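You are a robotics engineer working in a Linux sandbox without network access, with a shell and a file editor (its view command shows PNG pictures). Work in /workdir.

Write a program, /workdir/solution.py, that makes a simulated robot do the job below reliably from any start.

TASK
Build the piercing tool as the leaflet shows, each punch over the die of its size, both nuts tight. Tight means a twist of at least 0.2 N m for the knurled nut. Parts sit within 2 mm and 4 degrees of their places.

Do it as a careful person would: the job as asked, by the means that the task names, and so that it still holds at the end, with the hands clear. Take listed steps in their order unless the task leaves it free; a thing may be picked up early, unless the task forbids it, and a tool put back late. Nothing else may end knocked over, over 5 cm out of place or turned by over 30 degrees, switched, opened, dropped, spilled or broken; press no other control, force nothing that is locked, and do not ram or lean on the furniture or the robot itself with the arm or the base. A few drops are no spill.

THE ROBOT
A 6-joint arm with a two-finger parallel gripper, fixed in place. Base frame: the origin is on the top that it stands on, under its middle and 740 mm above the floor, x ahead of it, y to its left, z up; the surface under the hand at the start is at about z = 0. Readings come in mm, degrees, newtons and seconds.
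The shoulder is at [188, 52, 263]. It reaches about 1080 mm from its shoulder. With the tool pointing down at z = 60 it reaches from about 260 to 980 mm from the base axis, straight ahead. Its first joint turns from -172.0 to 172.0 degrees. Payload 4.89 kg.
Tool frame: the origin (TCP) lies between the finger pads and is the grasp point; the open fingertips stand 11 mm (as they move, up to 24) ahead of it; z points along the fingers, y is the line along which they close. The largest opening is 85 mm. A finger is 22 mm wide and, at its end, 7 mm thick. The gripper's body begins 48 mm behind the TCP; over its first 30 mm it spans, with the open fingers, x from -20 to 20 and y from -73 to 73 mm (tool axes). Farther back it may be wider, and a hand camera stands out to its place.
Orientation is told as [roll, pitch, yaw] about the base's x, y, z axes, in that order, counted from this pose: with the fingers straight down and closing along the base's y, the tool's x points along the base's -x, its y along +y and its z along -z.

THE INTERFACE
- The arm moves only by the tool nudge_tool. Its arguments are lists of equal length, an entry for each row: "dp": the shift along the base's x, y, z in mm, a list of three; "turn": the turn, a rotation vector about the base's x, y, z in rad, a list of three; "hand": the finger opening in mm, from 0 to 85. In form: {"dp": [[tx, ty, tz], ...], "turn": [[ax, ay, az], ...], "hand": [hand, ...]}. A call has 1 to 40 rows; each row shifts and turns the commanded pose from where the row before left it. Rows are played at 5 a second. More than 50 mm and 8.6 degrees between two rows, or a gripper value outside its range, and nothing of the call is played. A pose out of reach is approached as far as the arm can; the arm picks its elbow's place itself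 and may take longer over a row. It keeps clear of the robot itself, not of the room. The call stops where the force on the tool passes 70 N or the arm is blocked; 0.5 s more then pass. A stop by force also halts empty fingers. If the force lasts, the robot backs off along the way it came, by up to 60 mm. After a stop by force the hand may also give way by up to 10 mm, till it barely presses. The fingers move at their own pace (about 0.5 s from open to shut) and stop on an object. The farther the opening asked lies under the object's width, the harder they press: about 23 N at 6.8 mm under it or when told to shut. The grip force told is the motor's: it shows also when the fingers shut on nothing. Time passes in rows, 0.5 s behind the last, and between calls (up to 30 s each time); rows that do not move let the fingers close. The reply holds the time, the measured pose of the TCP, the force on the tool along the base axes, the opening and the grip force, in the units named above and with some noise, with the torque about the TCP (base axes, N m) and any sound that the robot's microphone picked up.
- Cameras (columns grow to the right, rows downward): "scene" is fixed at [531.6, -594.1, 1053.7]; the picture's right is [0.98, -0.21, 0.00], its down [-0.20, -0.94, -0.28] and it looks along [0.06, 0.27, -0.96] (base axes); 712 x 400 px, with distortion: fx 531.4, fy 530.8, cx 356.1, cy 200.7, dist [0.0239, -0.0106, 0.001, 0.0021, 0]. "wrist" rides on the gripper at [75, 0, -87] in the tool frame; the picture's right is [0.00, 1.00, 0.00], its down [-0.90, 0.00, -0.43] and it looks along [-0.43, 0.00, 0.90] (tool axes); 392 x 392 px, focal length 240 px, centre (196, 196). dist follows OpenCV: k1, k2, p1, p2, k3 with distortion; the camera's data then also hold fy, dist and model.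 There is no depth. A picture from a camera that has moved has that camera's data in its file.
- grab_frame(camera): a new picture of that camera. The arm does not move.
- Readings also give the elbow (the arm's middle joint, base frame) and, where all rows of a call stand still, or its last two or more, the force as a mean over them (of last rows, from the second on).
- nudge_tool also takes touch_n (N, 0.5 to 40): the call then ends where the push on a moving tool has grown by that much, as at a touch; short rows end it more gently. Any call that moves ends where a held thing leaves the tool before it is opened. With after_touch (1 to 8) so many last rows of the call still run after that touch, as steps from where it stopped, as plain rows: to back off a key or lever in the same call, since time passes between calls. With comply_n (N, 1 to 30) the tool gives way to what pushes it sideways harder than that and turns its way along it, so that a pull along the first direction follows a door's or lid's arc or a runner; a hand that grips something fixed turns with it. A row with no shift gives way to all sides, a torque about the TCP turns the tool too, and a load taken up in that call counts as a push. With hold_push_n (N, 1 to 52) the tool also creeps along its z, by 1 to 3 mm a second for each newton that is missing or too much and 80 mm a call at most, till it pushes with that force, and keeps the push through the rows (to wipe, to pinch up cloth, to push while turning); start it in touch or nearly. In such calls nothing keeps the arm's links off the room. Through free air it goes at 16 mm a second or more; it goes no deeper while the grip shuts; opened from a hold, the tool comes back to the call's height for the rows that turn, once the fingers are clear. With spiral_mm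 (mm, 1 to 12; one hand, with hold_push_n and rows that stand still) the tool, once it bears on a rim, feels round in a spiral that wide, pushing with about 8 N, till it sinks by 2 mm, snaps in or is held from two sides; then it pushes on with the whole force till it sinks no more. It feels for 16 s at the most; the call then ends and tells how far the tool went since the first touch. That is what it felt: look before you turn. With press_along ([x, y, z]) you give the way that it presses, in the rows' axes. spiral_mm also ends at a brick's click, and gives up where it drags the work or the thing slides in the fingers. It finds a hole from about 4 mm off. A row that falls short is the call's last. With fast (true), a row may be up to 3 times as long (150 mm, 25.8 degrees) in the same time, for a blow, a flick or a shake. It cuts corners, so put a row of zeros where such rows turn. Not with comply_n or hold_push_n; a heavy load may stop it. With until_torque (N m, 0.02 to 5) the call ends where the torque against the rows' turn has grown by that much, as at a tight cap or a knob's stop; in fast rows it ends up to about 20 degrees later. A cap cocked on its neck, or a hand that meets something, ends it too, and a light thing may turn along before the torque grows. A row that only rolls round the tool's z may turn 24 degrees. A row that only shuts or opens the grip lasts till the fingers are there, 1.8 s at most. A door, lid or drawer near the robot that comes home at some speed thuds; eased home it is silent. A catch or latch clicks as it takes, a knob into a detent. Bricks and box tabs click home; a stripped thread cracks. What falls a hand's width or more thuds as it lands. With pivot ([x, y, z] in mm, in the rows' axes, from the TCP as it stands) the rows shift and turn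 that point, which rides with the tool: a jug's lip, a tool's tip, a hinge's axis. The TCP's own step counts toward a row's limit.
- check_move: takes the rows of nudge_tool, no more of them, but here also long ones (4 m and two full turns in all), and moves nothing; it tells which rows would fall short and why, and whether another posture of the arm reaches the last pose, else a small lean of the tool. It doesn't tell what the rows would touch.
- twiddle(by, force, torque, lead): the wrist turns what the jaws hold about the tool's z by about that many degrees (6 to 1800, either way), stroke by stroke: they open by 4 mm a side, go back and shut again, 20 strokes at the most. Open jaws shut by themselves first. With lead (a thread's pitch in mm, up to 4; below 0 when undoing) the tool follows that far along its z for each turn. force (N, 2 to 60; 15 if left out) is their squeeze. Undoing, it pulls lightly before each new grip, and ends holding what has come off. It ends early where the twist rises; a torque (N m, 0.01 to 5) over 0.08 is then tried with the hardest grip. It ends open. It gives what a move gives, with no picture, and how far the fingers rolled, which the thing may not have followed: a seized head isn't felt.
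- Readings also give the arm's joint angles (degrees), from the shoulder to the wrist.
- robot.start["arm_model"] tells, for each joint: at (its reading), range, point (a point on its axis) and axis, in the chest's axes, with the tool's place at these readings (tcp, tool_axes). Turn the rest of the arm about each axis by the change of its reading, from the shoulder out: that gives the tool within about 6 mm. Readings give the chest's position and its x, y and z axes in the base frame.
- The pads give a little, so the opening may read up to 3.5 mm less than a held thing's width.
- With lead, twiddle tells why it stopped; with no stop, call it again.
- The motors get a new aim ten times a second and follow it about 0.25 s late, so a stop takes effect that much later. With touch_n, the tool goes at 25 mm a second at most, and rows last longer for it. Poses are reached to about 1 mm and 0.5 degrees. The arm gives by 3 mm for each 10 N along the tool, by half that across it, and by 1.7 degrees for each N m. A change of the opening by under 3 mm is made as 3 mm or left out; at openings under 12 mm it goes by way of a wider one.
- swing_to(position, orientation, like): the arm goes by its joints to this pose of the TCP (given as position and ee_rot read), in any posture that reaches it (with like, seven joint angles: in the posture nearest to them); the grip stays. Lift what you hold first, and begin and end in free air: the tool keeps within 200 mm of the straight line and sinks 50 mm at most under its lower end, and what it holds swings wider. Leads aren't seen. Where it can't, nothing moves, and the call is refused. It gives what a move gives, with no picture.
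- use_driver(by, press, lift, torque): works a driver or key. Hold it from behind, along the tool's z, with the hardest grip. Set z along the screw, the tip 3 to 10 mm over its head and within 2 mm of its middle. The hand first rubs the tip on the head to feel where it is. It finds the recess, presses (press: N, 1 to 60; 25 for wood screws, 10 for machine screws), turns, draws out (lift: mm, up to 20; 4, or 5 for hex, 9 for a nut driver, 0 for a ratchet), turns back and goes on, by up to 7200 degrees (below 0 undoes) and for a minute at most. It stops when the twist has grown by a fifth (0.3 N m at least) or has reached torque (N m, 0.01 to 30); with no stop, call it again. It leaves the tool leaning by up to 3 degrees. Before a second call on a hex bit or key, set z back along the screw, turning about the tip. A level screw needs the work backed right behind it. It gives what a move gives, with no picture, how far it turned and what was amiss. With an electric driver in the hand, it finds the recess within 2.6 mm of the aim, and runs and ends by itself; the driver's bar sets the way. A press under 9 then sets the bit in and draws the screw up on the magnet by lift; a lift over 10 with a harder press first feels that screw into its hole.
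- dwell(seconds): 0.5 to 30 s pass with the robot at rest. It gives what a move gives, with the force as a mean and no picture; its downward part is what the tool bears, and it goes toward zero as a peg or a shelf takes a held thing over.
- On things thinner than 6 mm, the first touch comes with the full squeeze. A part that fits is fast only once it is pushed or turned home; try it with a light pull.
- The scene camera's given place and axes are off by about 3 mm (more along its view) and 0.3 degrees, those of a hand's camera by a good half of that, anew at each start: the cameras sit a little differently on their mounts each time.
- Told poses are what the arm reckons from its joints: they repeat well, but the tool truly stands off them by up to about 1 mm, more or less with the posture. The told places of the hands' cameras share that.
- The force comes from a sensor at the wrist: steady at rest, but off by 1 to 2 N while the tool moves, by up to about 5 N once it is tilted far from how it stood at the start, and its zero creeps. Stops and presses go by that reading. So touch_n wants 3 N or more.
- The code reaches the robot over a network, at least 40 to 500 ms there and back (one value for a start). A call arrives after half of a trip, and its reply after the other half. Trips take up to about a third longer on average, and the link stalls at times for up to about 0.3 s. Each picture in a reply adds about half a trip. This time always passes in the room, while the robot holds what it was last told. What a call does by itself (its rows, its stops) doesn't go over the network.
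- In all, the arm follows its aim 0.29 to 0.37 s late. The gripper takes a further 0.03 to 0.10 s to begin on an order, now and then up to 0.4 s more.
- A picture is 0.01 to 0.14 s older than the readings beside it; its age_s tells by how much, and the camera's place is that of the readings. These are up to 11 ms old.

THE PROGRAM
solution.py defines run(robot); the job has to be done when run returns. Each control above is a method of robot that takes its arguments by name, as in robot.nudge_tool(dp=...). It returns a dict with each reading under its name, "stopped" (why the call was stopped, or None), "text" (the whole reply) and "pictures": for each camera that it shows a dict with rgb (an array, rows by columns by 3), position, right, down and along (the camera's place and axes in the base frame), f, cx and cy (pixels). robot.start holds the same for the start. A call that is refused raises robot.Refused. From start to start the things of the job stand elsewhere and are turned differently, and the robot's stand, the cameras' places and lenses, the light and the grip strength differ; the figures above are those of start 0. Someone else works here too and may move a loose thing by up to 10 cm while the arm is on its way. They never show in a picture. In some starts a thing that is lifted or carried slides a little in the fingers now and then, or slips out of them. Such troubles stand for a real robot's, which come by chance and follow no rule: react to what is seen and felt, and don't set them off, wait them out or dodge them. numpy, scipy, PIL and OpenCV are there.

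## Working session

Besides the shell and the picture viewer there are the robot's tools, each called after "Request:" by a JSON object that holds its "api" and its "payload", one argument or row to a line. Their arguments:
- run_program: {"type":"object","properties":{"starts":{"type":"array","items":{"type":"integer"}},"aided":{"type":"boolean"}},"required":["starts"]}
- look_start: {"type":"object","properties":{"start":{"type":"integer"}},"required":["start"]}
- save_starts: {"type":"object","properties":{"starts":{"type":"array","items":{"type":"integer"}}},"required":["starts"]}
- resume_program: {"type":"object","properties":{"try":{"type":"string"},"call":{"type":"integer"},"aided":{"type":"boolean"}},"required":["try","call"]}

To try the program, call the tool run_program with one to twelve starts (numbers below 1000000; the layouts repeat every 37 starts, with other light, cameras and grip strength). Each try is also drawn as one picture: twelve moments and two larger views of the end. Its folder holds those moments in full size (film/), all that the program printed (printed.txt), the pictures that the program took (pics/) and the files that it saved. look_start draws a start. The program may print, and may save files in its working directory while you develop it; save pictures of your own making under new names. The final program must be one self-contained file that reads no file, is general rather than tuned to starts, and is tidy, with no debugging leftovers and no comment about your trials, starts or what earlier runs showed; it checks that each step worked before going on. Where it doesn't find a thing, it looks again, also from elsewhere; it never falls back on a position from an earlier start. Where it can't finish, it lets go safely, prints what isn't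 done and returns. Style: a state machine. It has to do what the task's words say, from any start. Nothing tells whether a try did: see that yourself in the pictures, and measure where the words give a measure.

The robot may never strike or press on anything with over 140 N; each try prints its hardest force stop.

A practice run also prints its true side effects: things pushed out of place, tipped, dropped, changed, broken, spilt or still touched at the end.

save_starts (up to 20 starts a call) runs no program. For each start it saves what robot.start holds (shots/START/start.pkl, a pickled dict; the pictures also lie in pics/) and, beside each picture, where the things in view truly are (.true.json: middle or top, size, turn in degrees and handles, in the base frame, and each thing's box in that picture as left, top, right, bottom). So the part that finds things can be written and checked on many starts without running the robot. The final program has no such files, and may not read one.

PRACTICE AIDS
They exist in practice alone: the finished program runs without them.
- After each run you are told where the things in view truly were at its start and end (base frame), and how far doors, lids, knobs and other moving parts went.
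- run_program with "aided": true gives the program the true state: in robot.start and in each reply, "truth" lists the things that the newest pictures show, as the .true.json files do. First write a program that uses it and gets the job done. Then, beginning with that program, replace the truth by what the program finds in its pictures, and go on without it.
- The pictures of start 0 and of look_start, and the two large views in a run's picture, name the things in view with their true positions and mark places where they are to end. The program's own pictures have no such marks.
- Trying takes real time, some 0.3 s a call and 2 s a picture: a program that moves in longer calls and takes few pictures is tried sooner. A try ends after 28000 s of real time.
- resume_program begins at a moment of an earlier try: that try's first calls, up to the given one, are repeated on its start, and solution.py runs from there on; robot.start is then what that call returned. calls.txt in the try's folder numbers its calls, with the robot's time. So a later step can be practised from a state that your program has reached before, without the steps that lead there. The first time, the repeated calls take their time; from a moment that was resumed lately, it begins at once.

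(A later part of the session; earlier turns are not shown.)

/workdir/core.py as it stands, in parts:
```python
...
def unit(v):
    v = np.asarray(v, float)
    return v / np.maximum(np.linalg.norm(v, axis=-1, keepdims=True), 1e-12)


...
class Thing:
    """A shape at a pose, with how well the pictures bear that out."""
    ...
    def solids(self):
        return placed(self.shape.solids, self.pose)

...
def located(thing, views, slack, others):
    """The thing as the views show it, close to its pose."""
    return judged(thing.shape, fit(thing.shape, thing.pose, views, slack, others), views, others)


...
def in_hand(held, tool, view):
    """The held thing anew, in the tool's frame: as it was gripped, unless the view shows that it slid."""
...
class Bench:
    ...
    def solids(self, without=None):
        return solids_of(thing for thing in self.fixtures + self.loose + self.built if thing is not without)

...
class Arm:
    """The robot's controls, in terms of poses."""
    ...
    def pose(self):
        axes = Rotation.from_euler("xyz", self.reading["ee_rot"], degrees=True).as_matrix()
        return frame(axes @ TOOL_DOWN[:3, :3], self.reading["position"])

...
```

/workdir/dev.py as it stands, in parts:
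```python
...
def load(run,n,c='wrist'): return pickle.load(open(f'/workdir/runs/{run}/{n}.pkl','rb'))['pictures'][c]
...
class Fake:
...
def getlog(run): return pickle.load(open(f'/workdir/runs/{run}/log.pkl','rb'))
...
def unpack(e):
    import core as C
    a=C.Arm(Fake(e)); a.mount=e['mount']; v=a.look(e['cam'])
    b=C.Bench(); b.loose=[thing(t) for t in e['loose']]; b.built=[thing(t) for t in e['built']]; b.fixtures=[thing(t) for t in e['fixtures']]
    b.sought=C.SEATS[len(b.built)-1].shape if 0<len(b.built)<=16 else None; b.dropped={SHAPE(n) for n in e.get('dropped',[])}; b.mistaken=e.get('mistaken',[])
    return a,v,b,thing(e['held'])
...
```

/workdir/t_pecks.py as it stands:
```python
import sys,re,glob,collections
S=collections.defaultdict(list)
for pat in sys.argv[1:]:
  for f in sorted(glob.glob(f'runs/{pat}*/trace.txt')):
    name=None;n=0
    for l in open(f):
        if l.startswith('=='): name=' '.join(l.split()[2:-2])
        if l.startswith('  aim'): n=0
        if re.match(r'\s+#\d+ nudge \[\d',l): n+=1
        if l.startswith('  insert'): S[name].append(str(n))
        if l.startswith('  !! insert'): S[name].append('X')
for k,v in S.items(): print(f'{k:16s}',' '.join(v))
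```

Request:
{"api": "run_program", "payload": {
  "starts": [0,1,2,3,4,6,7,8,9,10],
  "aided": true
}}

```text
start 0: the program ran to its end; ended at 856 s after 508 calls; force stops 0; side effects: none; picture: runs/018_start0/film.png
truly, at the start (base frame, mm): guide pillar middle [750.0, -240.0, 48.0], turned 0.0 degrees; guide pillar middle [795.0, -240.0, 48.0], turned 0.0 degrees; small die bush middle [926.0, -433.0, 9.0], turned -23.0 degrees; medium die bush middle [771.0, -297.0, 9.0], turned -175.0 degrees; large die bush middle [906.0, -186.0, 9.0], turned -30.0 degrees; die plate middle [270.0, -298.0, 15.0], turned 0.0 degrees; stripper plate middle [272.0, -445.0, 15.0], turned 3.0 degrees; die spring middle [701.0, -448.0, 15.0], turned 85.0 degrees; die spring middle [606.0, -140.0, 15.0], turned -159.0 degrees; punch plate middle [270.0, -224.0, 29.0], turned 0.0 degrees; small punch middle [885.0, -240.0, 31.0], turned 0.0 degrees; medium punch middle [660.0, -498.0, 27.0], turned -105.0 degrees; large punch middle [816.0, -395.0, 27.0], turned -152.0 degrees; backing plate middle [503.0, -465.0, 5.0], turned -121.0 degrees; knurled nut middle [677.0, -232.0, 9.0], turned 14.0 degrees; knurled nut middle [724.0, -301.0, 9.0], turned -60.0 degrees
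truly, at the end (base frame, mm): guide pillar middle [622.0, -330.0, 48.0], turned -14.0 degrees; guide pillar middle [478.0, -330.0, 48.0], turned -31.0 degrees; die plate middle [550.0, -330.0, 27.0], turned 0.0 degrees; stripper plate middle [550.0, -330.0, 36.0], turned 0.0 degrees; die spring middle [477.0, -330.0, 56.0], turned 69.0 degrees; die spring middle [631.0, -212.0, 13.0], turned 170.0 degrees; punch plate middle [270.0, -224.0, 29.0], turned 0.0 degrees; small punch middle [885.0, -240.0, 31.0], turned 0.0 degrees; medium punch middle [660.0, -498.0, 27.0], turned -105.0 degrees; large punch middle [816.0, -395.0, 27.0], turned -152.0 degrees; backing plate middle [503.0, -465.0, 5.0], turned -121.0 degrees; knurled nut middle [677.0, -232.0, 9.0], turned 14.0 degrees; knurled nut middle [724.0, -301.0, 9.0], turned -60.0 degrees; piercing tool leaflet middle [648.0, -10.0, 133.0], turned -1.0 degrees
sight: the die spring is not as it was
aim: stopped in row 9: the held thing left the tool; the commanded pose is now the measured one
check: the die spring is not in its seat
sight: the die spring is not as it was
approach: the die spring is out of reach
approach: the die spring is out of reach
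search: the die spring is not to be seen
sight: the die spring is not as it was
search: the die spring is not to be seen
approach: the die spring is out of reach
search: the die spring is not to be seen
search: the die spring is not to be seen
Not done: die spring, punch plate, small punch, medium punch, large punch, backing plate, knurled nut, knurled nut, tightening the nuts

start 1: the program ran to its end; ended at 1098 s after 421 calls; force stops 0; side effects: none; picture: runs/018_start1/film.png
truly, at the start (base frame, mm): guide pillar middle [750.0, -140.0, 48.0], turned 0.0 degrees; guide pillar middle [795.0, -140.0, 48.0], turned 0.0 degrees; small die bush middle [788.0, -334.0, 9.0], turned -2.0 degrees; medium die bush middle [672.0, -360.0, 9.0], turned 43.0 degrees; large die bush middle [936.0, -315.0, 9.0], turned -113.0 degrees; die plate middle [268.0, -203.0, 15.0], turned -3.0 degrees; stripper plate middle [266.0, -346.0, 15.0], turned 0.0 degrees; die spring middle [759.0, 46.0, 15.0], turned -101.0 degrees; die spring middle [810.0, -284.0, 15.0], turned -48.0 degrees; punch plate middle [543.0, -127.0, 19.0], turned -177.0 degrees; small punch middle [885.0, -140.0, 31.0], turned 0.0 degrees; medium punch middle [916.0, -202.0, 27.0], turned 150.0 degrees; large punch middle [884.0, -345.0, 27.0], turned 27.0 degrees; backing plate middle [270.0, -272.0, 15.0], turned 0.0 degrees; knurled nut middle [744.0, -284.0, 9.0], turned -117.0 degrees; knurled nut middle [827.0, -223.0, 9.0], turned 117.0 degrees
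truly, at the end (base frame, mm): guide pillar middle [478.0, -229.0, 48.0], turned -34.0 degrees; guide pillar middle [622.0, -230.0, 48.0], turned -13.0 degrees; die plate middle [550.0, -230.0, 27.0], turned 0.0 degrees; stripper plate middle [550.0, -230.0, 36.0], turned 0.0 degrees; punch plate middle [549.0, -230.0, 90.0], turned -1.0 degrees; backing plate middle [549.0, -230.0, 94.0], turned -1.0 degrees; knurled nut middle [503.0, -229.0, 108.0], turned -149.0 degrees; knurled nut middle [595.0, -230.0, 108.0], turned 9.0 degrees; tool bolster middle [550.0, -230.0, 11.0], turned 0.0 degrees; piercing tool leaflet middle [463.0, 102.0, 133.0], turned 8.0 degrees
pick: stopped in row 1: the held thing left the tool; the commanded pose is now the measured one
sight: the knurled nut is not as it was
sight: the knurled nut is not as it was
The piercing tool is built and both nuts are tight.

start 2: the program ran to its end; ended at 1144 s after 440 calls; force stops 0; side effects: none; picture: runs/018_start2/film.png
truly, at the start (base frame, mm): guide pillar middle [240.0, -350.0, 48.0], turned 90.0 degrees; guide pillar middle [240.0, -305.0, 48.0], turned 90.0 degrees; small die bush middle [398.0, -185.0, 9.0], turned -11.0 degrees; medium die bush middle [326.0, -412.0, 9.0], turned -123.0 degrees; large die bush middle [232.0, -493.0, 9.0], turned 111.0 degrees; die plate middle [298.0, -830.0, 15.0], turned 90.0 degrees; stripper plate middle [446.0, -830.0, 15.0], turned 90.0 degrees; die spring middle [507.0, -547.0, 15.0], turned 97.0 degrees; die spring middle [247.0, -562.0, 15.0], turned 21.0 degrees; punch plate middle [169.0, -824.0, 24.0], turned -169.0 degrees; small punch middle [240.0, -215.0, 31.0], turned 90.0 degrees; medium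 punch middle [296.0, -355.0, 27.0], turned 180.0 degrees; large punch middle [428.0, -530.0, 27.0], turned 131.0 degrees; backing plate middle [503.0, -745.0, 5.0], turned 89.0 degrees; knurled nut middle [453.0, -346.0, 9.0], turned 127.0 degrees; knurled nut middle [378.0, -394.0, 9.0], turned -138.0 degrees
truly, at the end (base frame, mm): guide pillar middle [330.0, -621.0, 48.0], turned 87.0 degrees; guide pillar middle [331.0, -477.0, 48.0], turned 89.0 degrees; die plate middle [330.0, -550.0, 27.0], turned 90.0 degrees; stripper plate middle [330.0, -549.0, 36.0], turned 90.0 degrees; punch plate middle [330.0, -549.0, 90.0], turned 89.0 degrees; backing plate middle [331.0, -549.0, 94.0], turned 89.0 degrees; knurled nut middle [329.0, -595.0, 108.0], turned 60.0 degrees; knurled nut middle [331.0, -503.0, 108.0], turned 117.0 degrees; tool bolster middle [330.0, -550.0, 11.0], turned 90.0 degrees; piercing tool leaflet middle [3.0, -512.0, 133.0], turned 95.0 degrees
pick: stopped in row 1: the held thing left the tool; the commanded pose is now the measured one
The piercing tool is built and both nuts are tight.

start 3: the program ran to its end; ended at 883 s after 384 calls; force stops 0; side effects: none; picture: runs/018_start3/film.png
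truly, at the start (base frame, mm): guide pillar middle [240.0, -350.0, 48.0], turned 90.0 degrees; guide pillar middle [240.0, -305.0, 48.0], turned 90.0 degrees; small die bush middle [378.0, -690.0, 9.0], turned -36.0 degrees; medium die bush middle [403.0, -230.0, 9.0], turned 89.0 degrees; large die bush middle [467.0, -710.0, 9.0], turned 72.0 degrees; die plate middle [298.0, -830.0, 15.0], turned 90.0 degrees; stripper plate middle [452.0, -831.0, 15.0], turned 90.0 degrees; die spring middle [276.0, -699.0, 15.0], turned -100.0 degrees; die spring middle [228.0, -422.0, 15.0], turned -51.0 degrees; punch plate middle [128.0, -814.0, 19.0], turned 175.0 degrees; small punch middle [240.0, -215.0, 31.0], turned 90.0 degrees; medium punch middle [348.0, -134.0, 27.0], turned -4.0 degrees; large punch middle [336.0, -244.0, 27.0], turned -75.0 degrees; backing plate middle [470.0, -569.0, 5.0], turned -9.0 degrees; knurled nut middle [455.0, -236.0, 9.0], turned -92.0 degrees; knurled nut middle [434.0, -186.0, 9.0], turned -67.0 degrees
truly, at the end (base frame, mm): guide pillar middle [330.0, -622.0, 48.0], turned 90.0 degrees; guide pillar middle [331.0, -478.0, 48.0], turned 91.0 degrees; die plate middle [330.0, -550.0, 27.0], turned 90.0 degrees; stripper plate middle [330.0, -550.0, 36.0], turned 90.0 degrees; punch plate middle [330.0, -550.0, 90.0], turned 89.0 degrees; backing plate middle [330.0, -549.0, 94.0], turned -91.0 degrees; knurled nut middle [331.0, -504.0, 108.0], turned 177.0 degrees; knurled nut middle [329.0, -596.0, 108.0], turned -161.0 degrees; tool bolster middle [330.0, -550.0, 11.0], turned 90.0 degrees; piercing tool leaflet middle [22.0, -451.0, 133.0], turned 96.0 degrees
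tighten: it turns too hard, or the strokes slip, at about 0.26 N m
The piercing tool is built and both nuts are tight.

start 4: the program ran to its end; ended at 1556 s after 488 calls; force stops 0; side effects: none; picture: runs/018_start4/film.png
truly, at the start (base frame, mm): guide pillar middle [650.0, -240.0, 48.0], turned 0.0 degrees; guide pillar middle [695.0, -240.0, 48.0], turned 0.0 degrees; small die bush middle [705.0, -520.0, 9.0], turned 32.0 degrees; medium die bush middle [649.0, -352.0, 9.0], turned 179.0 degrees; large die bush middle [714.0, -466.0, 9.0], turned 46.0 degrees; die plate middle [170.0, -298.0, 15.0], turned 0.0 degrees; stripper plate middle [170.0, -446.0, 15.0], turned 0.0 degrees; die spring middle [579.0, -169.0, 15.0], turned 174.0 degrees; die spring middle [635.0, -309.0, 15.0], turned -116.0 degrees; punch plate middle [371.0, -195.0, 19.0], turned 173.0 degrees; small punch middle [785.0, -240.0, 31.0], turned 0.0 degrees; medium punch middle [731.0, -162.0, 27.0], turned -26.0 degrees; large punch middle [908.0, -304.0, 27.0], turned 97.0 degrees; backing plate middle [170.0, -372.0, 15.0], turned 0.0 degrees; knurled nut middle [623.0, -410.0, 9.0], turned 134.0 degrees; knurled nut middle [568.0, -237.0, 9.0], turned -21.0 degrees
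truly, at the end (base frame, mm): guide pillar middle [521.0, -332.0, 48.0], turned -34.0 degrees; guide pillar middle [377.0, -329.0, 48.0], turned -34.0 degrees; die plate middle [450.0, -330.0, 27.0], turned 0.0 degrees; stripper plate middle [449.0, -330.0, 36.0], turned -1.0 degrees; punch plate middle [449.0, -330.0, 90.0], turned -2.0 degrees; backing plate middle [450.0, -330.0, 94.0], turned -2.0 degrees; knurled nut middle [495.0, -332.0, 108.0], turned 73.0 degrees; knurled nut middle [403.0, -328.0, 108.0], turned -97.0 degrees; tool bolster middle [450.0, -330.0, 11.0], turned 0.0 degrees; piercing tool leaflet middle [542.0, -20.0, 133.0], turned 0.0 degrees
aim: stopped in row 1: the held thing left the tool; the commanded pose is now the measured one
aim: stopped in row 1: the held thing left the tool; the commanded pose is now the measured one
pick: the fingers missed the small die bush
sight: the small die bush is not as it was
aim: stopped in row 9: the held thing left the tool; the commanded pose is now the measured one
pick: stopped in row 1: the held thing left the tool; the commanded pose is now the measured one
tighten: the nut does not get tight
tighten: the nut does not get tight
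The piercing tool is built and both nuts are tight.

start 6: the program ran to its end; ended at 886 s after 383 calls; force stops 0; side effects: none; picture: runs/018_start6/film.png
truly, at the start (base frame, mm): guide pillar middle [750.0, -240.0, 48.0], turned 0.0 degrees; guide pillar middle [795.0, -240.0, 48.0], turned 0.0 degrees; small die bush middle [614.0, -155.0, 9.0], turned -64.0 degrees; medium die bush middle [990.0, -301.0, 9.0], turned 18.0 degrees; large die bush middle [624.0, -212.0, 9.0], turned -136.0 degrees; die plate middle [271.0, -304.0, 15.0], turned 4.0 degrees; stripper plate middle [270.0, -446.0, 15.0], turned 0.0 degrees; die spring middle [609.0, -513.0, 15.0], turned 95.0 degrees; die spring middle [1041.0, -345.0, 15.0], turned 67.0 degrees; punch plate middle [269.0, -227.0, 29.0], turned -1.0 degrees; small punch middle [885.0, -240.0, 31.0], turned 0.0 degrees; medium punch middle [812.0, -407.0, 27.0], turned -63.0 degrees; large punch middle [900.0, -391.0, 27.0], turned -120.0 degrees; backing plate middle [454.0, -469.0, 5.0], turned -128.0 degrees; knurled nut middle [653.0, -410.0, 9.0], turned 177.0 degrees; knurled nut middle [899.0, -332.0, 9.0], turned -113.0 degrees
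truly, at the end (base frame, mm): guide pillar middle [478.0, -330.0, 48.0], turned -34.0 degrees; guide pillar middle [622.0, -331.0, 48.0], turned -13.0 degrees; die plate middle [550.0, -330.0, 27.0], turned 0.0 degrees; stripper plate middle [550.0, -330.0, 36.0], turned 0.0 degrees; punch plate middle [550.0, -330.0, 90.0], turned -1.0 degrees; backing plate middle [551.0, -330.0, 94.0], turned 179.0 degrees; knurled nut middle [504.0, -329.0, 108.0], turned 106.0 degrees; knurled nut middle [596.0, -331.0, 108.0], turned 168.0 degrees; tool bolster middle [550.0, -330.0, 11.0], turned 0.0 degrees; piercing tool leaflet middle [626.0, 8.0, 133.0], turned -2.0 degrees
tighten: it turns too hard, or the strokes slip, at about 0.29 N m
The piercing tool is built and both nuts are tight.

start 7: the program ran to its end; ended at 304 s after 215 calls; force stops 0; side effects: die plate is still touched; picture: runs/018_start7/film.png
truly, at the start (base frame, mm): guide pillar middle [700.0, -190.0, 48.0], turned 0.0 degrees; guide pillar middle [745.0, -190.0, 48.0], turned 0.0 degrees; small die bush middle [722.0, -306.0, 9.0], turned 92.0 degrees; medium die bush middle [988.0, -287.0, 9.0], turned -90.0 degrees; large die bush middle [889.0, -399.0, 9.0], turned 98.0 degrees; die plate middle [221.0, -225.0, 15.0], turned -3.0 degrees; stripper plate middle [222.0, -398.0, 15.0], turned 2.0 degrees; die spring middle [769.0, -322.0, 15.0], turned 19.0 degrees; die spring middle [759.0, -259.0, 15.0], turned -20.0 degrees; punch plate middle [475.0, -157.0, 19.0], turned 174.0 degrees; small punch middle [835.0, -190.0, 31.0], turned 0.0 degrees; medium punch middle [602.0, -170.0, 27.0], turned 119.0 degrees; large punch middle [577.0, -429.0,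 27.0], turned 101.0 degrees; backing plate middle [220.0, -322.0, 15.0], turned 0.0 degrees; knurled nut middle [842.0, -317.0, 9.0], turned -177.0 degrees; knurled nut middle [657.0, -241.0, 9.0], turned 100.0 degrees
truly, at the end (base frame, mm): guide pillar middle [428.0, -280.0, 48.0], turned -15.0 degrees; guide pillar middle [572.0, -280.0, 48.0], turned -16.0 degrees; small die bush middle [476.0, -280.0, 23.0], turned 77.0 degrees; medium die bush middle [498.0, -280.0, 23.0], turned -116.0 degrees; large die bush middle [524.0, -280.0, 23.0], turned 83.0 degrees; die plate middle [498.0, -338.0, 654.0], turned 0.0 degrees; stripper plate middle [222.0, -398.0, 15.0], turned 2.0 degrees; die spring middle [769.0, -322.0, 15.0], turned 19.0 degrees; die spring middle [759.0, -259.0, 15.0], turned -20.0 degrees; punch plate middle [475.0, -157.0, 19.0], turned 174.0 degrees; small punch middle [835.0, -190.0, 31.0], turned 0.0 degrees; medium punch middle [602.0, -170.0, 27.0], turned 119.0 degrees; large punch middle [577.0, -429.0, 27.0], turned 101.0 degrees; backing plate middle [220.0, -322.0, 15.0], turned 0.0 degrees; knurled nut middle [842.0, -317.0, 9.0], turned -177.0 degrees; knurled nut middle [657.0, -241.0, 9.0], turned 100.0 degrees
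aim: there is no clear way with the die plate
stage: there is no clear way with the die plate
stage: there is no clear way with the die plate
stage: there is no clear way with the die plate
stage: there is no clear way with the die plate
stage: there is no clear way with the die plate
stage: there is no clear way with the die plate
stage: there is no clear way with the die plate
stage: there is no clear way with the die plate
stage: there is no clear way with the die plate
stage: there is no clear way with the die plate
stage: there is no clear way with the die plate
stage: there is no clear way with the die plate
stage: there is no clear way with the die plate
stage: there is no clear way with the die plate
stage: there is no clear way with the die plate
stage: there is no clear way with the die plate
stage: there is no clear way with the die plate
stage: there is no clear way with the die plate
stage: there is no clear way with the die plate
recover: the arm fell short
recover: the arm fell short
recover: the arm fell short
recover: the arm fell short
give_up: the arm fell short
Not done: die plate, stripper plate, die spring, die spring, punch plate, small punch, medium punch, large punch, backing plate, knurled nut, knurled nut, tightening the nuts

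start 8: the program ran to its end; ended at 897 s after 388 calls; force stops 0; side effects: none; picture: runs/018_start8/film.png
truly, at the start (base frame, mm): guide pillar middle [750.0, -240.0, 48.0], turned 0.0 degrees; guide pillar middle [795.0, -240.0, 48.0], turned 0.0 degrees; small die bush middle [409.0, -361.0, 9.0], turned 151.0 degrees; medium die bush middle [741.0, -414.0, 9.0], turned -61.0 degrees; large die bush middle [833.0, -423.0, 9.0], turned -153.0 degrees; die plate middle [272.0, -300.0, 15.0], turned -1.0 degrees; stripper plate middle [271.0, -445.0, 15.0], turned 2.0 degrees; die spring middle [523.0, -450.0, 15.0], turned -33.0 degrees; die spring middle [971.0, -357.0, 15.0], turned 155.0 degrees; punch plate middle [308.0, -212.0, 29.0], turned 12.0 degrees; small punch middle [885.0, -240.0, 31.0], turned 0.0 degrees; medium punch middle [826.0, -513.0, 27.0], turned 158.0 degrees; large punch middle [782.0, -422.0, 27.0], turned 80.0 degrees; backing plate middle [455.0, -476.0, 5.0], turned -96.0 degrees; knurled nut middle [639.0, -435.0, 9.0], turned -146.0 degrees; knurled nut middle [888.0, -329.0, 9.0], turned -81.0 degrees
truly, at the end (base frame, mm): guide pillar middle [622.0, -331.0, 48.0], turned -14.0 degrees; guide pillar middle [478.0, -329.0, 48.0], turned -34.0 degrees; die plate middle [550.0, -330.0, 27.0], turned 0.0 degrees; stripper plate middle [550.0, -330.0, 36.0], turned 0.0 degrees; punch plate middle [549.0, -330.0, 90.0], turned -1.0 degrees; backing plate middle [550.0, -330.0, 94.0], turned -1.0 degrees; knurled nut middle [503.0, -329.0, 108.0], turned 159.0 degrees; knurled nut middle [595.0, -331.0, 108.0], turned 176.0 degrees; tool bolster middle [550.0, -330.0, 11.0], turned 0.0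 degrees; piercing tool leaflet middle [525.0, 7.0, 133.0], turned 11.0 degrees
The piercing tool is built and both nuts are tight.

start 9: the program ran to its end; ended at 1096 s after 395 calls; force stops 0; side effects: none; picture: runs/018_start9/film.png
truly, at the start (base frame, mm): guide pillar middle [750.0, -240.0, 48.0], turned 0.0 degrees; guide pillar middle [795.0, -240.0, 48.0], turned 0.0 degrees; small die bush middle [882.0, -464.0, 9.0], turned 109.0 degrees; medium die bush middle [821.0, -106.0, 9.0], turned 11.0 degrees; large die bush middle [996.0, -208.0, 9.0], turned -78.0 degrees; die plate middle [273.0, -309.0, 15.0], turned 2.0 degrees; stripper plate middle [270.0, -446.0, 15.0], turned 0.0 degrees; die spring middle [526.0, -453.0, 15.0], turned -103.0 degrees; die spring middle [924.0, -398.0, 15.0], turned 151.0 degrees; punch plate middle [270.0, -224.0, 29.0], turned 0.0 degrees; small punch middle [885.0, -240.0, 31.0], turned 0.0 degrees; medium punch middle [598.0, -194.0, 27.0], turned -127.0 degrees; large punch middle [544.0, -133.0, 27.0], turned 62.0 degrees; backing plate middle [270.0, -372.0, 15.0], turned 0.0 degrees; knurled nut middle [788.0, -427.0, 9.0], turned 172.0 degrees; knurled nut middle [765.0, -360.0, 9.0], turned -101.0 degrees
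truly, at the end (base frame, mm): guide pillar middle [621.0, -331.0, 48.0], turned -12.0 degrees; guide pillar middle [478.0, -329.0, 48.0], turned -34.0 degrees; die plate middle [550.0, -330.0, 27.0], turned 0.0 degrees; stripper plate middle [549.0, -330.0, 36.0], turned 0.0 degrees; punch plate middle [549.0, -330.0, 90.0], turned -2.0 degrees; backing plate middle [549.0, -330.0, 94.0], turned -2.0 degrees; knurled nut middle [595.0, -332.0, 108.0], turned 91.0 degrees; knurled nut middle [503.0, -328.0, 108.0], turned -132.0 degrees; tool bolster middle [550.0, -330.0, 11.0], turned 0.0 degrees; piercing tool leaflet middle [515.0, 3.0, 133.0], turned 3.0 degrees
The piercing tool is built and both nuts are tight.

start 10: the program ran to its end; ended at 553 s after 361 calls; force stops 0; side effects: backing plate is still touched; picture: runs/018_start10/film.png
truly, at the start (base frame, mm): guide pillar middle [750.0, -240.0, 48.0], turned 0.0 degrees; guide pillar middle [795.0, -240.0, 48.0], turned 0.0 degrees; small die bush middle [467.0, -254.0, 9.0], turned -153.0 degrees; medium die bush middle [926.0, -296.0, 9.0], turned 151.0 degrees; large die bush middle [881.0, -178.0, 9.0], turned 173.0 degrees; die plate middle [269.0, -287.0, 15.0], turned 1.0 degrees; stripper plate middle [270.0, -446.0, 15.0], turned 0.0 degrees; die spring middle [598.0, -468.0, 15.0], turned -62.0 degrees; die spring middle [839.0, -426.0, 15.0], turned 57.0 degrees; punch plate middle [270.0, -224.0, 29.0], turned 0.0 degrees; small punch middle [885.0, -240.0, 31.0], turned 0.0 degrees; medium punch middle [1033.0, -347.0, 27.0], turned 81.0 degrees; large punch middle [850.0, -75.0, 27.0], turned 69.0 degrees; backing plate middle [270.0, -372.0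, 15.0], turned 0.0 degrees; knurled nut middle [703.0, -364.0, 9.0], turned 36.0 degrees; knurled nut middle [919.0, -497.0, 9.0], turned 133.0 degrees
truly, at the end (base frame, mm): guide pillar middle [622.0, -330.0, 48.0], turned -15.0 degrees; guide pillar middle [478.0, -330.0, 48.0], turned -31.0 degrees; die plate middle [551.0, -330.0, 27.0], turned 0.0 degrees; stripper plate middle [550.0, -330.0, 36.0], turned 0.0 degrees; punch plate middle [550.0, -330.0, 90.0], turned 0.0 degrees; small punch middle [526.0, -330.0, 63.0], turned -31.0 degrees; medium punch middle [548.0, -330.0, 63.0], turned 81.0 degrees; large punch middle [574.0, -330.0, 63.0], turned 48.0 degrees; backing plate middle [545.0, -387.0, 648.0], turned -1.0 degrees; knurled nut middle [703.0, -364.0, 9.0], turned 36.0 degrees; knurled nut middle [919.0, -497.0, 9.0], turned 133.0 degrees
pick: stopped in row 2: the held thing left the tool; the commanded pose is now the measured one
stage: there is no clear way with the backing plate
stage: there is no clear way with the backing plate
stage: there is no clear way with the backing plate
stage: there is no clear way with the backing plate
stage: there is no clear way with the backing plate
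stage: there is no clear way with the backing plate
stage: there is no clear way with the backing plate
stage: there is no clear way with the backing plate
stage: there is no clear way with the backing plate
stage: there is no clear way with the backing plate
stage: there is no clear way with the backing plate
stage: there is no clear way with the backing plate
stage: there is no clear way with the backing plate
stage: there is no clear way with the backing plate
stage: there is no clear way with the backing plate
stage: there is no clear way with the backing plate
stage: there is no clear way with the backing plate
recover: the arm fell short
recover: the arm fell short
recover: the arm fell short
recover: the arm fell short
recover: the arm fell short
recover: the arm fell short
recover: the arm fell short
give_up: the arm fell short
Not done: backing plate, knurled nut, knurled nut, tightening the nuts
```

```bash
cd /workdir
for s in 3 4 6 8; do echo "--- $s"; sed -n '/== 16/,$p' runs/018_start$s/trace.txt | cut -c1-200; done
```

```text
--- 3
== 16 knurled nut #332 t=603.4
  sight #334-335 [ 454.2 -235.6   -0. ] 0.80 err [-0.8  0.4 -0. ] tilt 0.0/0 lean 0 cost 0.0
  aim #338-341 held 0.79 d [-0.   0.1  0. ] 0.0 err [-0.4 -0.2 -0.1] tilt 0.1/1 | [plate 0.45 [ 331.7 -549.7   70.9]]
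      #344 nudge [7] pos [331.2, -504.1, 137.9] F [0.4, 0.1, -0.4] o 24.9 g 30.5  | stopped in row 8: touch 
      #346 nudge [4] pos [330.0, -507.2, 139.6] F [0.9, -0.1, 0.3] o 24.9 g 30.9  |  
      #349 nudge [7] pos [330.9, -503.6, 135.7] F [-0.3, 0.1, 0.8] o 24.9 g 30.7  | stopped in row 9: touch 
      #351 nudge [4] pos [330.1, -504.8, 136.7] F [0.2, -0.1, -0.4] o 24.9 g 30.6  | stopped in row 8: touch 
  insert #341-352 short 1.5
  check #355-356 [nut 0.85 [ 330.1 -503.9  104.8]] [plate 0.52 [ 331.6 -550.3   70.9]] err [-0.9  0.1 -0.2] tilt 0.1/0
      #360 nudge [6] pos [330.3, -504.0, 135.7] F [0.5, -0.7, 0.5] o 38.7 g 0.1  |  
      #361 twidd [1800.0, 1.0, 0.3] pos [331.5, -504.0, 134.0] F [0.3, -0.6, 0.2] o 38.1 g 0.0 920.0 |  
      #362 twidd [991.6040171061518, 1.0, 0.3] pos [329.7, -502.9, 130.9] F [0.6, 0.6, -0.2] o 37.6 g 0.0 900.0 |  
      #363 twidd [91.60401710615179, 1.0, 0.3] pos [330.0, -503.5, 130.7] F [0.3, 0.6, 0.0] o 37.6 g 0.0 92.0 |  
  run_down #356-364 [nut 0.85 [ 330.1 -503.9  104.7]] err [-0.9  0.1 -0.3] tilt 0.1/0
== 17  #364 t=788.9
      #368 nudge [6] pos [330.6, -504.1, 130.9] F [0.3, 0.6, 0.4] o 37.6 g 0.1  |  
      #369 twidd [1080.0, 1.0, 0.3] pos [330.9, -503.4, 130.0] F [-0.1, 0.5, 0.1] o 36.7 g 0.1 285.0 | the twist at the wrist rose to the torque asked for 
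  tighten #364-370 [nut 0.81 [ 329.8 -503.8  100. ]] err [-0.2  0.2  0. ] tilt 0.1/0
      #374 nudge [6] pos [329.0, -595.3, 131.6] F [0.3, 0.3, -0.1] o 39.6 g 0.1  |  
      #375 twidd [1080.0, 1.0, 0.3] pos [328.8, -595.4, 131.2] F [0.7, -0.1, 0.0] o 37.6 g 0.1 219.0 | it turns too hard, or the strokes slip, at about 0.26 N m 
  !! tighten #370-375 t=861.1: it turns too hard, or the strokes slip, at about 0.26 N m [nut 0.71 [ 329.  -595.5  100.2]]
  recover #375-377 
      #381 nudge [6] pos [329.1, -595.4, 131.1] F [-0.1, 0.7, 0.2] o 37.6 g 0.1  |  
      #382 twidd [1080.0, 1.0, 0.3] pos [329.0, -595.5, 131.1] F [0.3, 0.5, 0.2] o 37.6 g 0.0 8.0 | the twist at the wrist rose to the torque asked for 
  tighten #377-383 [nut 0.80 [ 328.8 -595.    99.8]] err [-0.2  1.   0.8] tilt 0.1/0
  finish #383-384 
real 1778 cpu 48 sim 883.4
--- 4
== 16 knurled nut #411 t=797.6
  sight #413-414 [ 623.6 -409.4   -0. ] 0.71 err [ 0.6  0.6 -0. ] tilt 0.0/0 lean 0 cost 0.0
  aim #417-420 held 0.65 d [-0.1 -0.1 -0.4] 0.1 err [0.7 0.3 0.3] tilt 0.1/0 | [plate 0.39 [ 449.4 -330.4   71.2]]
      #423 nudge [7] pos [495.8, -330.5, 138.4] F [-0.7, -0.2, 0.3] o 24.4 g 25.4  | stopped in row 8: touch 
      #425 nudge [4] pos [498.2, -330.9, 140.1] F [-0.5, -0.2, 0.7] o 24.4 g 24.9  | stopped in row 9: touch 
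  insert #420-426 short 2.2
  check #429-430 [nut 0.68 [ 495.5 -329.6  105.1]] [plate 0.38 [ 449.7 -330.    71.1]] err [-0.5  1.4  0.1] tilt 0.1/0
      #434 nudge [6] pos [495.1, -329.5, 136.1] F [-0.2, -0.1, 1.8] o 38.4 g 0.0  |  
      #435 twidd [1800.0, 1.0, 0.3] pos [495.7, -329.7, 133.6] F [-0.5, 0.0, 1.7] o 37.6 g 0.1 1010.0 |  
      #436 twidd [896.3280542741188, 1.0, 0.3] pos [495.6, -329.7, 130.3] F [-0.6, 0.1, 1.4] o 37.6 g 0.0 896.0 |  
  run_down #430-437 [nut 0.68 [ 495.5 -329.6  105.3]] err [-0.5  1.4  0.3] tilt 0.1/0
== 17  #437 t=957.7
      #441 nudge [6] pos [495.5, -329.9, 131.0] F [-0.9, 0.6, 1.3] o 37.6 g 0.1  |  
      #442 twidd [1080.0, 1.0, 0.3] pos [495.6, -330.4, 129.8] F [-0.9, 0.1, 0.9] o 37.6 g 0.1 612.0 |  
      #443 twidd [468.0, 1.0, 0.3] pos [496.8, -331.2, 128.3] F [-1.3, -0.4, 0.7] o 37.6 g 0.1 388.0 |  
      #444 twidd [80.0, 1.0, 0.3] pos [496.2, -331.8, 128.2] F [-0.9, 0.0, 0.5] o 36.8 g 0.1 80.0 |  
  !! tighten #437-445 t=1141.0: the nut does not get tight [nut 0.74 [ 496.2 -329.6   99.7]]
  recover #445-447 
      #451 nudge [6] pos [494.9, -330.0, 129.9] F [-0.8, 0.1, 1.1] o 40.0 g 0.1  |  
      #452 twidd [1080.0, 1.0, 0.3] pos [495.6, -332.0, 128.7] F [-1.1, -0.4, 0.9] o 37.6 g 0.1 435.0 |  
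      #453 twidd [645.0, 1.0, 0.3] pos [495.8, -331.9, 125.9] F [-1.2, 0.2, 0.4] o 37.2 g 0.1 630.0 |  
  !! tighten #447-454 t=1276.0: the nut does not get tight [nut 0.68 [ 495.4 -330.3   99.2]]
  recover #454-456 
      #460 nudge [6] pos [494.6, -330.9, 129.8] F [-1.0, -0.2, 1.5] o 37.2 g 0.0  |  
      #461 twidd [1080.0, 1.0, 0.3] pos [495.7, -331.2, 129.7] F [-1.2, -0.4, 0.3] o 37.6 g 0.0 462.0 | the twist at the wrist rose to the torque asked for 
  tighten #456-462 [nut 0.70 [ 495.3 -331.2   98.1]] err [ 0.3  0.8 -0.9] tilt 0.1/0
      #466 nudge [6] pos [403.1, -329.0, 130.9] F [-0.9, -0.2, 1.2] o 37.6 g 0.0  |  
      #467 twidd [1080.0, 1.0, 0.3] pos [403.4, -328.2, 129.7] F [-1.4, 0.3, 0.6] o 37.6 g 0.0 277.0 | the twist at the wrist rose to the torque asked for 
  tighten #462-468 [nut 0.86 [ 403.2 -328.7  100. ]] err [ 0.3 -0.7 -0. ] tilt 0.1/0
      #472 nudge [6] pos [494.4, -331.7, 129.6] F [-1.2, 0.3, 1.1] o 37.6 g 0.0  |  
      #473 twidd [1080.0, 1.0, 0.3] pos [495.4, -331.7, 129.0] F [-1.3, 0.1, 1.0] o 37.6 g 0.1 193.0 | the twist at the wrist rose to the torque asked for 
  tighten #468-474 [nut 0.77 [ 495.2 -331.8   98.2]] err [ 0.2  0.2 -0.8] tilt 0.1/0
      #478 nudge [6] pos [403.5, -328.1, 130.2] F [-1.4, 0.6, 1.3] o 37.6 g 0.1  |  
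      #479 twidd [1080.0, 1.0, 0.3] pos [403.6, -328.2, 127.9] F [-1.2, 0.6, 0.3] o 37.6 g 0.0 512.0 |  
      #480 twidd [568.0, 1.0, 0.3] pos [403.8, -328.1, 126.3] F [-1.6, 0.4, 0.2] o 37.2 g 0.1 237.0 | the twist at the wrist rose to the torque asked for 
  tighten #474-481 [nut 0.77 [ 403.2 -327.9   98.6]] err [ 0.3  0.1 -0.4] tilt 0.1/0
      #485 nudge [6] pos [495.3, -331.9, 129.7] F [-1.3, 1.1, 0.5] o 37.2 g 0.0  |  
      #486 twidd [1080.0, 1.0, 0.3] pos [495.5, -331.7, 129.9] F [-1.4, 1.0, 0.6] o 36.8 g 0.1 0.0 | the twist at the wrist rose to the torque asked for 
  tighten #481-487 [nut 0.75 [ 495.4 -331.6   98.3]] err [ 0.5  0.4 -0.7] tilt 0.1/0
  finish #487-488 
real 3285 cpu 59 sim 1556.1
--- 6
== 16 knurled nut #336 t=610.5
  sight #338-339 [ 899.4 -333.3   -0. ] 0.74 err [ 0.4 -1.3 -0. ] tilt 0.0/0 lean 0 cost 0.4
  aim #342-345 held 0.63 d [-0.2  0.2 -0.2] 0.5 err [-0.6 -1.3 -0.1] tilt 0.5/0 | [plate 0.37 [ 549.4 -330.    71. ]]
      #348 nudge [7] pos [595.0, -330.7, 136.3] F [-0.3, 0.6, 1.4] o 24.8 g 30.7  | stopped in row 11: touch 
      #350 nudge [4] pos [595.4, -330.9, 137.5] F [-0.2, 0.2, -0.1] o 24.8 g 31.1  | stopped in row 4: touch 
  insert #345-351 short 0.7
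  check #354-355 [nut 0.69 [ 595.8 -330.5  105. ]] [plate 0.38 [ 549.8 -330.5   71. ]] err [-0.2 -0.5 -0. ] tilt 0.1/0
      #359 nudge [6] pos [595.7, -330.2, 135.8] F [-0.3, -0.1, 0.7] o 38.9 g 0.1  |  
      #360 twidd [1800.0, 1.0, 0.3] pos [595.5, -330.6, 132.7] F [-0.3, 0.4, 0.3] o 37.6 g 0.1 960.0 |  
      #361 twidd [953.29116456372, 1.0, 0.3] pos [595.1, -330.5, 130.9] F [0.0, 0.8, 0.5] o 37.3 g 0.1 900.0 |  
      #362 twidd [53.29116456372003, 1.0, 0.3] pos [595.2, -330.5, 130.8] F [-0.1, 0.4, 0.6] o 37.3 g 0.0 53.0 |  
  run_down #355-363 [nut 0.72 [ 596.  -330.3  105.3]] err [-0.  -0.3  0.3] tilt 0.1/0
== 17  #363 t=781.1
      #367 nudge [6] pos [595.3, -330.4, 131.9] F [0.4, 0.3, 0.5] o 37.3 g 0.0  |  
      #368 twidd [1080.0, 1.0, 0.3] pos [595.6, -331.8, 131.4] F [-0.1, 0.1, 0.1] o 37.6 g 0.2 317.0 | the twist at the wrist rose to the torque asked for 
  tighten #363-369 [nut 0.78 [ 595.9 -331.2  100.8]] err [-0.1 -1.1  0.8] tilt 0.1/0
      #373 nudge [6] pos [504.2, -329.7, 132.1] F [0.4, -0.1, 0.4] o 37.6 g 0.0  |  
      #374 twidd [1080.0, 1.0, 0.3] pos [503.6, -330.3, 131.5] F [0.5, -0.5, 0.0] o 37.6 g 0.1 261.0 | it turns too hard, or the strokes slip, at about 0.29 N m 
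  !! tighten #369-374 t=864.3: it turns too hard, or the strokes slip, at about 0.29 N m [nut 0.75 [ 504.4 -330.   100.9]]
  recover #374-376 
      #380 nudge [6] pos [504.1, -329.4, 131.3] F [0.3, -0.4, 0.4] o 37.6 g 0.1  |  
      #381 twidd [1080.0, 1.0, 0.3] pos [504.0, -329.7, 131.4] F [0.1, -0.6, 0.6] o 37.6 g 0.1 1.0 | the twist at the wrist rose to the torque asked for 
  tighten #376-382 [nut 0.77 [ 503.9 -329.9   99.6]] err [-0.1  0.1  0.6] tilt 0.1/0
  finish #382-383 
real 1794 cpu 48 sim 886.4
--- 8
== 16 knurled nut #343 t=629.2
  sight #345-346 [ 887.7 -328.1   -0. ] 0.72 err [-0.3  0.9 -0. ] tilt 0.0/0 lean 0 cost 0.0
  aim #349-352 held 0.68 d [-0.1 -0.1  0.1] 0.2 err [0.2 0.3 0.3] tilt 0.2/0 | [plate 0.41 [ 549.2 -329.7   70.9]]
      #355 nudge [7] pos [595.5, -330.3, 136.2] F [0.5, 0.8, 0.7] o 24.5 g 44.9  | stopped in row 8: touch 
      #357 nudge [4] pos [596.5, -330.8, 137.3] F [-0.1, 0.3, -0.6] o 24.5 g 44.4  | stopped in row 6: touch 
  insert #352-358 short 1.2
  check #361-362 [nut 0.72 [ 595.7 -329.9  104.8]] [plate 0.39 [ 550.1 -330.1   70.9]] err [-0.3  1.1 -0.2] tilt 0.0/0
      #366 nudge [6] pos [596.0, -330.1, 136.2] F [0.4, -0.3, 0.7] o 38.5 g 0.1  |  
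      #367 twidd [1800.0, 1.0, 0.3] pos [596.1, -329.7, 133.9] F [0.5, -0.1, -0.3] o 37.2 g 0.1 990.0 |  
      #368 twidd [919.4618878087169, 1.0, 0.3] pos [595.3, -330.3, 133.0] F [0.4, 0.9, -0.1] o 37.2 g 0.0 900.0 |  
  run_down #362-369 [nut 0.73 [ 595.8 -329.8  105.2]] err [-0.2  1.2  0.2] tilt 0.0/0
== 17  #369 t=787.0
      #373 nudge [6] pos [596.0, -330.2, 131.2] F [0.3, -0.1, -0.3] o 37.2 g 0.0  |  
      #374 twidd [1080.0, 1.0, 0.3] pos [595.7, -330.1, 129.8] F [1.0, -0.1, 0.0] o 36.5 g 0.0 308.0 | the twist at the wrist rose to the torque asked for 
  tighten #369-375 [nut 0.76 [ 596.2 -329.6  100.3]] err [0.2 0.4 0.3] tilt 0.0/0
      #379 nudge [6] pos [504.0, -330.0, 131.7] F [0.9, 0.3, -0.1] o 39.2 g 0.1  |  
      #380 twidd [1080.0, 1.0, 0.3] pos [503.3, -330.3, 130.9] F [0.3, 0.2, -0.3] o 36.5 g 0.0 263.0 | the twist at the wrist rose to the torque asked for 
  tighten #375-381 [nut 0.69 [ 503.7 -330.2  100.5]] err [0.7 0.8 0.5] tilt 0.0/0
      #385 nudge [6] pos [595.2, -331.3, 130.9] F [1.0, -0.3, 0.1] o 39.5 g 0.0  |  
      #386 twidd [1080.0, 1.0, 0.3] pos [595.3, -331.1, 131.0] F [0.3, 0.4, 0.6] o 36.5 g 0.0 1.0 | the twist at the wrist rose to the torque asked for 
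  tighten #381-387 [nut 0.77 [ 595.3 -330.7   99.3]] err [0.3 0.3 0.3] tilt 0.0/0
  finish #387-388 
real 1836 cpu 46 sim 897.0
```

```bash
cd /workdir && sed -n '/== 9 /,$p' runs/018_start0/trace.txt | grep -v "search.* -$" | cut -c1-190 | head -40; echo; sed -n '/== 6 /,$p' runs/018_start7/trace.txt | head -12 | cut -c1-190; sed -n '/== 14 /,$p' runs/018_start10/trace.txt | head -14 | cut -c1-190; python t_pecks.py 018
```

```text
== 9 die spring #207 t=321.0
  !! sight #209-210 t=325.5: the die spring is not as it was 
  recover #210-212 
  search #212-215 [(array([ 606. , -140.7,   15. ]), 0.95, 'err [-0.  -0.7 -0. ] tilt 0.0/0')]
  sight #217-218 [ 606.1 -140.2    0. ] 0.64 err [ 0.1 -0.2  0. ] tilt 0.0/0 lean 0 cost 0.0
      #223 nudge [] pos [622.0, -331.2, 141.3] F [-0.2, 0.7, 0.0] o 14.5 g 0.0  | stopped in row 9: the held thing left the tool 
  !! aim #221-223 t=343.1: stopped in row 9: the held thing left the tool; the commanded pose is now the me 
  recover #223-227 
  !! check #227-231 t=351.0: the die spring is not in its seat [spring 0.11 [ 620.8 -331.2   40.7]] [spring 0.09 [ 622.  -330.6   40.7]]
  recover #231-233 
  search #233-236 [(array([ 632.9, -209.3,   13.3]), 0.54, 'err [1.9 2.7 0.3] tilt 90.0/90')]
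  !! sight #238-239 t=361.9: the die spring is not as it was 
  recover #239-241 
  !! approach #241-241 t=365.9: the die spring is out of reach 
  recover #241-243 
  search #249-252 [(array([ 630.4, -213.4,   13.3]), 0.47, 'err [-0.6 -1.4  0.3] tilt 90.0/90')]
  !! approach #252-252 t=381.4: the die spring is out of reach 
  recover #252-254 
  !! search #301-304 t=482.4: the die spring is not to be seen 
  recover #304-306 
  search #306-309 [(array([ 631.9, -213.5,   13.3]), 0.57, 'err [ 0.9 -1.5  0.3] tilt 90.0/90')]
  !! sight #311-312 t=494.2: the die spring is not as it was 
  recover #312-314 
      check would fall short: row 20 (row 20: the arm would meet the robot's body; short by 12.0 mm and 2.0 degrees; no clear posture reaches the last p
  !! search #372-376 t=612.6: the die spring is not to be seen 
  recover #376-378 
  search #393-396 [(array([ 633.9, -200.5,   13.3]), 0.38, 'err [ 2.9 11.5  0.3] tilt 90.0/90')]
  !! approach #396-396 t=638.5: the die spring is out of reach 
  recover #396-398 
  !! search #437-440 t=720.6: the die spring is not to be seen 
  recover #440-442 
  !! search #504-507 t=852.9: the die spring is not to be seen 
  give_up #507-508 
real 1022 cpu 103 sim 855.6

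== 6 die plate #158 t=226.9
      check would fall short: row 10 (row 10: the arm would meet the robot's body; short by 23.0 mm and 0.0 degrees; no clear posture reaches the last p
  sight #161-162 [ 221.8 -224.5   10. ] 0.69 err [ 0.8  0.5 -0.5] tilt 0.3/0 lean 10 cost 5.1
  !! aim #165-165 t=237.6: there is no clear way with the die plate 
  recover #165-167 
  aim #167-170 held 0.56 d [ 3.7 -0.2  0.7] 32.0 err [0.5 0.9 0.4] tilt 31.6/31 | [bolster 0.40 [ 501.1 -279.5    0. ]]
  aim #170-170 
  !! stage #170-170 t=246.9: there is no clear way with the die plate 
  recover #170-172 
  aim #172-172 
  !! stage #172-172 t=250.1: there is no clear way with the die plate 
  recover #172-174 
== 14 backing plate #304 t=480.6
  sight #306-307 [ 270.8 -371.5   11.2] 0.91 err [0.8 0.5 1.2] tilt 0.1/0 lean 0 cost 0.1
  aim #310-313 held 0.96 d [ 6.6  0.  -1.8] 77.1 err [ 2.4  0.5 -0.8] tilt 76.8/0 | [plate 0.44 [ 550.  -330.    71.1]]
  aim #313-313 
  !! stage #313-313 t=494.7: there is no clear way with the backing plate 
  recover #313-315 
  aim #315-315 
  !! stage #315-315 t=497.8: there is no clear way with the backing plate 
  recover #315-317 
  aim #317-317 
  !! stage #317-317 t=500.2: there is no clear way with the backing plate 
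  recover #317-319 
  aim #319-319 
  !! stage #319-319 t=502.7: there is no clear way with the backing plate 
guide pillar     1 1 1 1 1 1 1 1 1 1 1 1 1 1 1 1 1 1 1 1
small die bush   2 4 2 2 2 2 2 2 2 2
medium die bush  2 2 2 2 2 2 3 2 2 2
large die bush   2 4 3 2 2 2 3 2 2 2
die plate        1 1 1 1 1 1 1 1 1
stripper plate   1 1 1 1 1 1 1 1 1
die spring       1 1 1 1 1 1 1 1 1 1 1 1 1 1 1 1 1
punch plate      1 1 1 1 1 1 1 1
small punch      1 1 1 1 1 1 1 1
medium punch     1 2 1 1 1 1 1 1
large punch      1 1 1 2 1 1 1 1
backing plate    1 1 1 1 1 1 3
knurled nut      2 2 8 2 2 4 7 2 2 2 7 2 8 2
```

```bash
cd /workdir && cat > t_ins.py <<'E'
from dev import *; import core as C, sys
np.set_printoptions(precision=1,suppress=True)
pat,name=sys.argv[1],sys.argv[2]
for d in sorted(glob.glob(f'runs/{pat}*')):
    run=d[5:]; L=getlog(run); M=pickle.load(open(d+'/moves.pkl','rb'))
    for k,e in enumerate(L[:-1]):
        if e['tag']=='aim' and name in e['held'][0] and L[k+1]['tag']=='check':
            a,v,b,h=unpack(e); h=C.in_hand(h,a.pose,v); e2=L[k+1]; a2,v2,b2,_=unpack(e2)
            seen=C.located(C.Thing(h.shape,e2['place']),[v2],C.SEATED,b2.solids())
            ms=[m for m in M if e['n']<m['n']<e2['n'] and 'touch_n' in m['args']]
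            out=[]
            for m in ms:
                A=C.Arm(Fake({'state':m})); F=(A.pose@h.pose-e2['place'])[:3,3]
                ey=C.unit(a.pose[:3,1]*(1,1,0)); ex=np.cross(ey,C.UP)
                out.append(('L' if m['args']['touch_n']==4 else '')+f"({F@ex:.1f} {F@ey:.1f} {F[2]:.1f})"+('' if m['stopped'] else '~'))
            D=(seen.pose-e2['place'])[:3,3]
            print(run[4:],f"ends({D@ex:.1f} {D@ey:.1f})",' '.join(out))
E
python t_ins.py 018 nut; python t_ins.py 018 bush | awk 'NF>9'
```

```text
start1 ends(0.5 -0.0) (0.0 -0.3 0.2) L(-0.4 1.4 2.0)
start1 ends(0.4 -0.0) (0.7 -0.0 -0.2) L(0.6 1.6 1.6)
start2 ends(-0.6 1.1) (-0.1 0.1 -0.3) L(-0.4 3.8 1.4)~ (0.6 0.8 2.0) L(1.0 4.7 3.5)~ (-0.7 0.6 -0.6) L(-0.6 3.4 1.1)~ (-0.1 1.1 -0.7) L(-0.3 3.3 1.0)
start2 ends(-1.0 0.4) (-0.2 -0.0 -0.3) L(0.1 0.9 0.3)
start3 ends(0.0 0.2) (-0.3 -0.3 0.4) L(0.0 2.1 2.2)
start3 ends(1.4 1.0) (0.4 0.6 2.3) L(-0.1 3.9 4.0)~ (0.9 0.3 0.1) L(1.1 1.7 1.1)
start4 ends(0.4 1.6) (1.1 0.2 -0.1) L(0.7 3.3 1.8)~ (1.0 0.4 2.7) L(1.0 4.1 4.3)~ (-0.9 -0.7 4.2) (0.6 1.3 -0.1) L(0.2 3.9 1.9)
start4 ends(-1.4 0.0) (-0.5 0.3 2.1) L(-0.1 2.6 3.8)
start6 ends(-0.2 0.2) (0.2 -0.1 0.0) L(-0.2 1.1 2.1)
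start6 ends(0.0 0.4) (0.1 0.2 -0.2) L(-0.0 0.7 1.0)
start8 ends(0.5 0.5) (1.1 -0.1 0.1) L(0.7 3.4 1.6)~ (1.1 0.5 2.5) L(0.9 4.3 3.9)~ (-1.3 -0.4 4.1) (0.4 0.7 -0.2) L(0.5 3.5 1.9)
start8 ends(-0.7 0.3) (-0.4 0.1 -0.1) L(-0.2 1.2 1.0)
start9 ends(0.0 1.3) (0.0 -0.3 -0.0) L(-0.1 3.7 1.5)~ (0.3 0.1 -0.1) L(0.1 3.3 1.5)~ (-0.6 0.5 -0.0) L(-0.2 4.0 1.9)~ (-0.1 1.6 0.1) L(-0.2 3.8 0.9)
start9 ends(0.5 0.1) (0.3 -0.0 -0.0) L(0.9 3.0 1.0)
start1 ends(-0.3 -0.0) (-0.4 -0.1 6.4) (1.7 -0.1 8.0) (-0.8 -0.2 0.3) L(-0.7 0.1 1.8)
start1 ends(0.4 0.4) (-0.5 -0.0 6.8) (1.8 0.1 8.7) (-1.1 0.0 0.7) L(-0.7 0.3 2.7)
start10 ends(0.9 0.4) (0.2 0.2 6.7) (0.7 -0.1 0.1) L(0.6 0.3 1.3)
start6 ends(0.3 0.2) (0.1 -0.2 5.5) (0.4 -0.0 -0.5) L(0.4 0.0 -0.1)
start6 ends(0.4 0.4) (-0.1 -0.3 6.4) (0.6 -0.2 -0.0) L(0.5 0.0 1.3)
```

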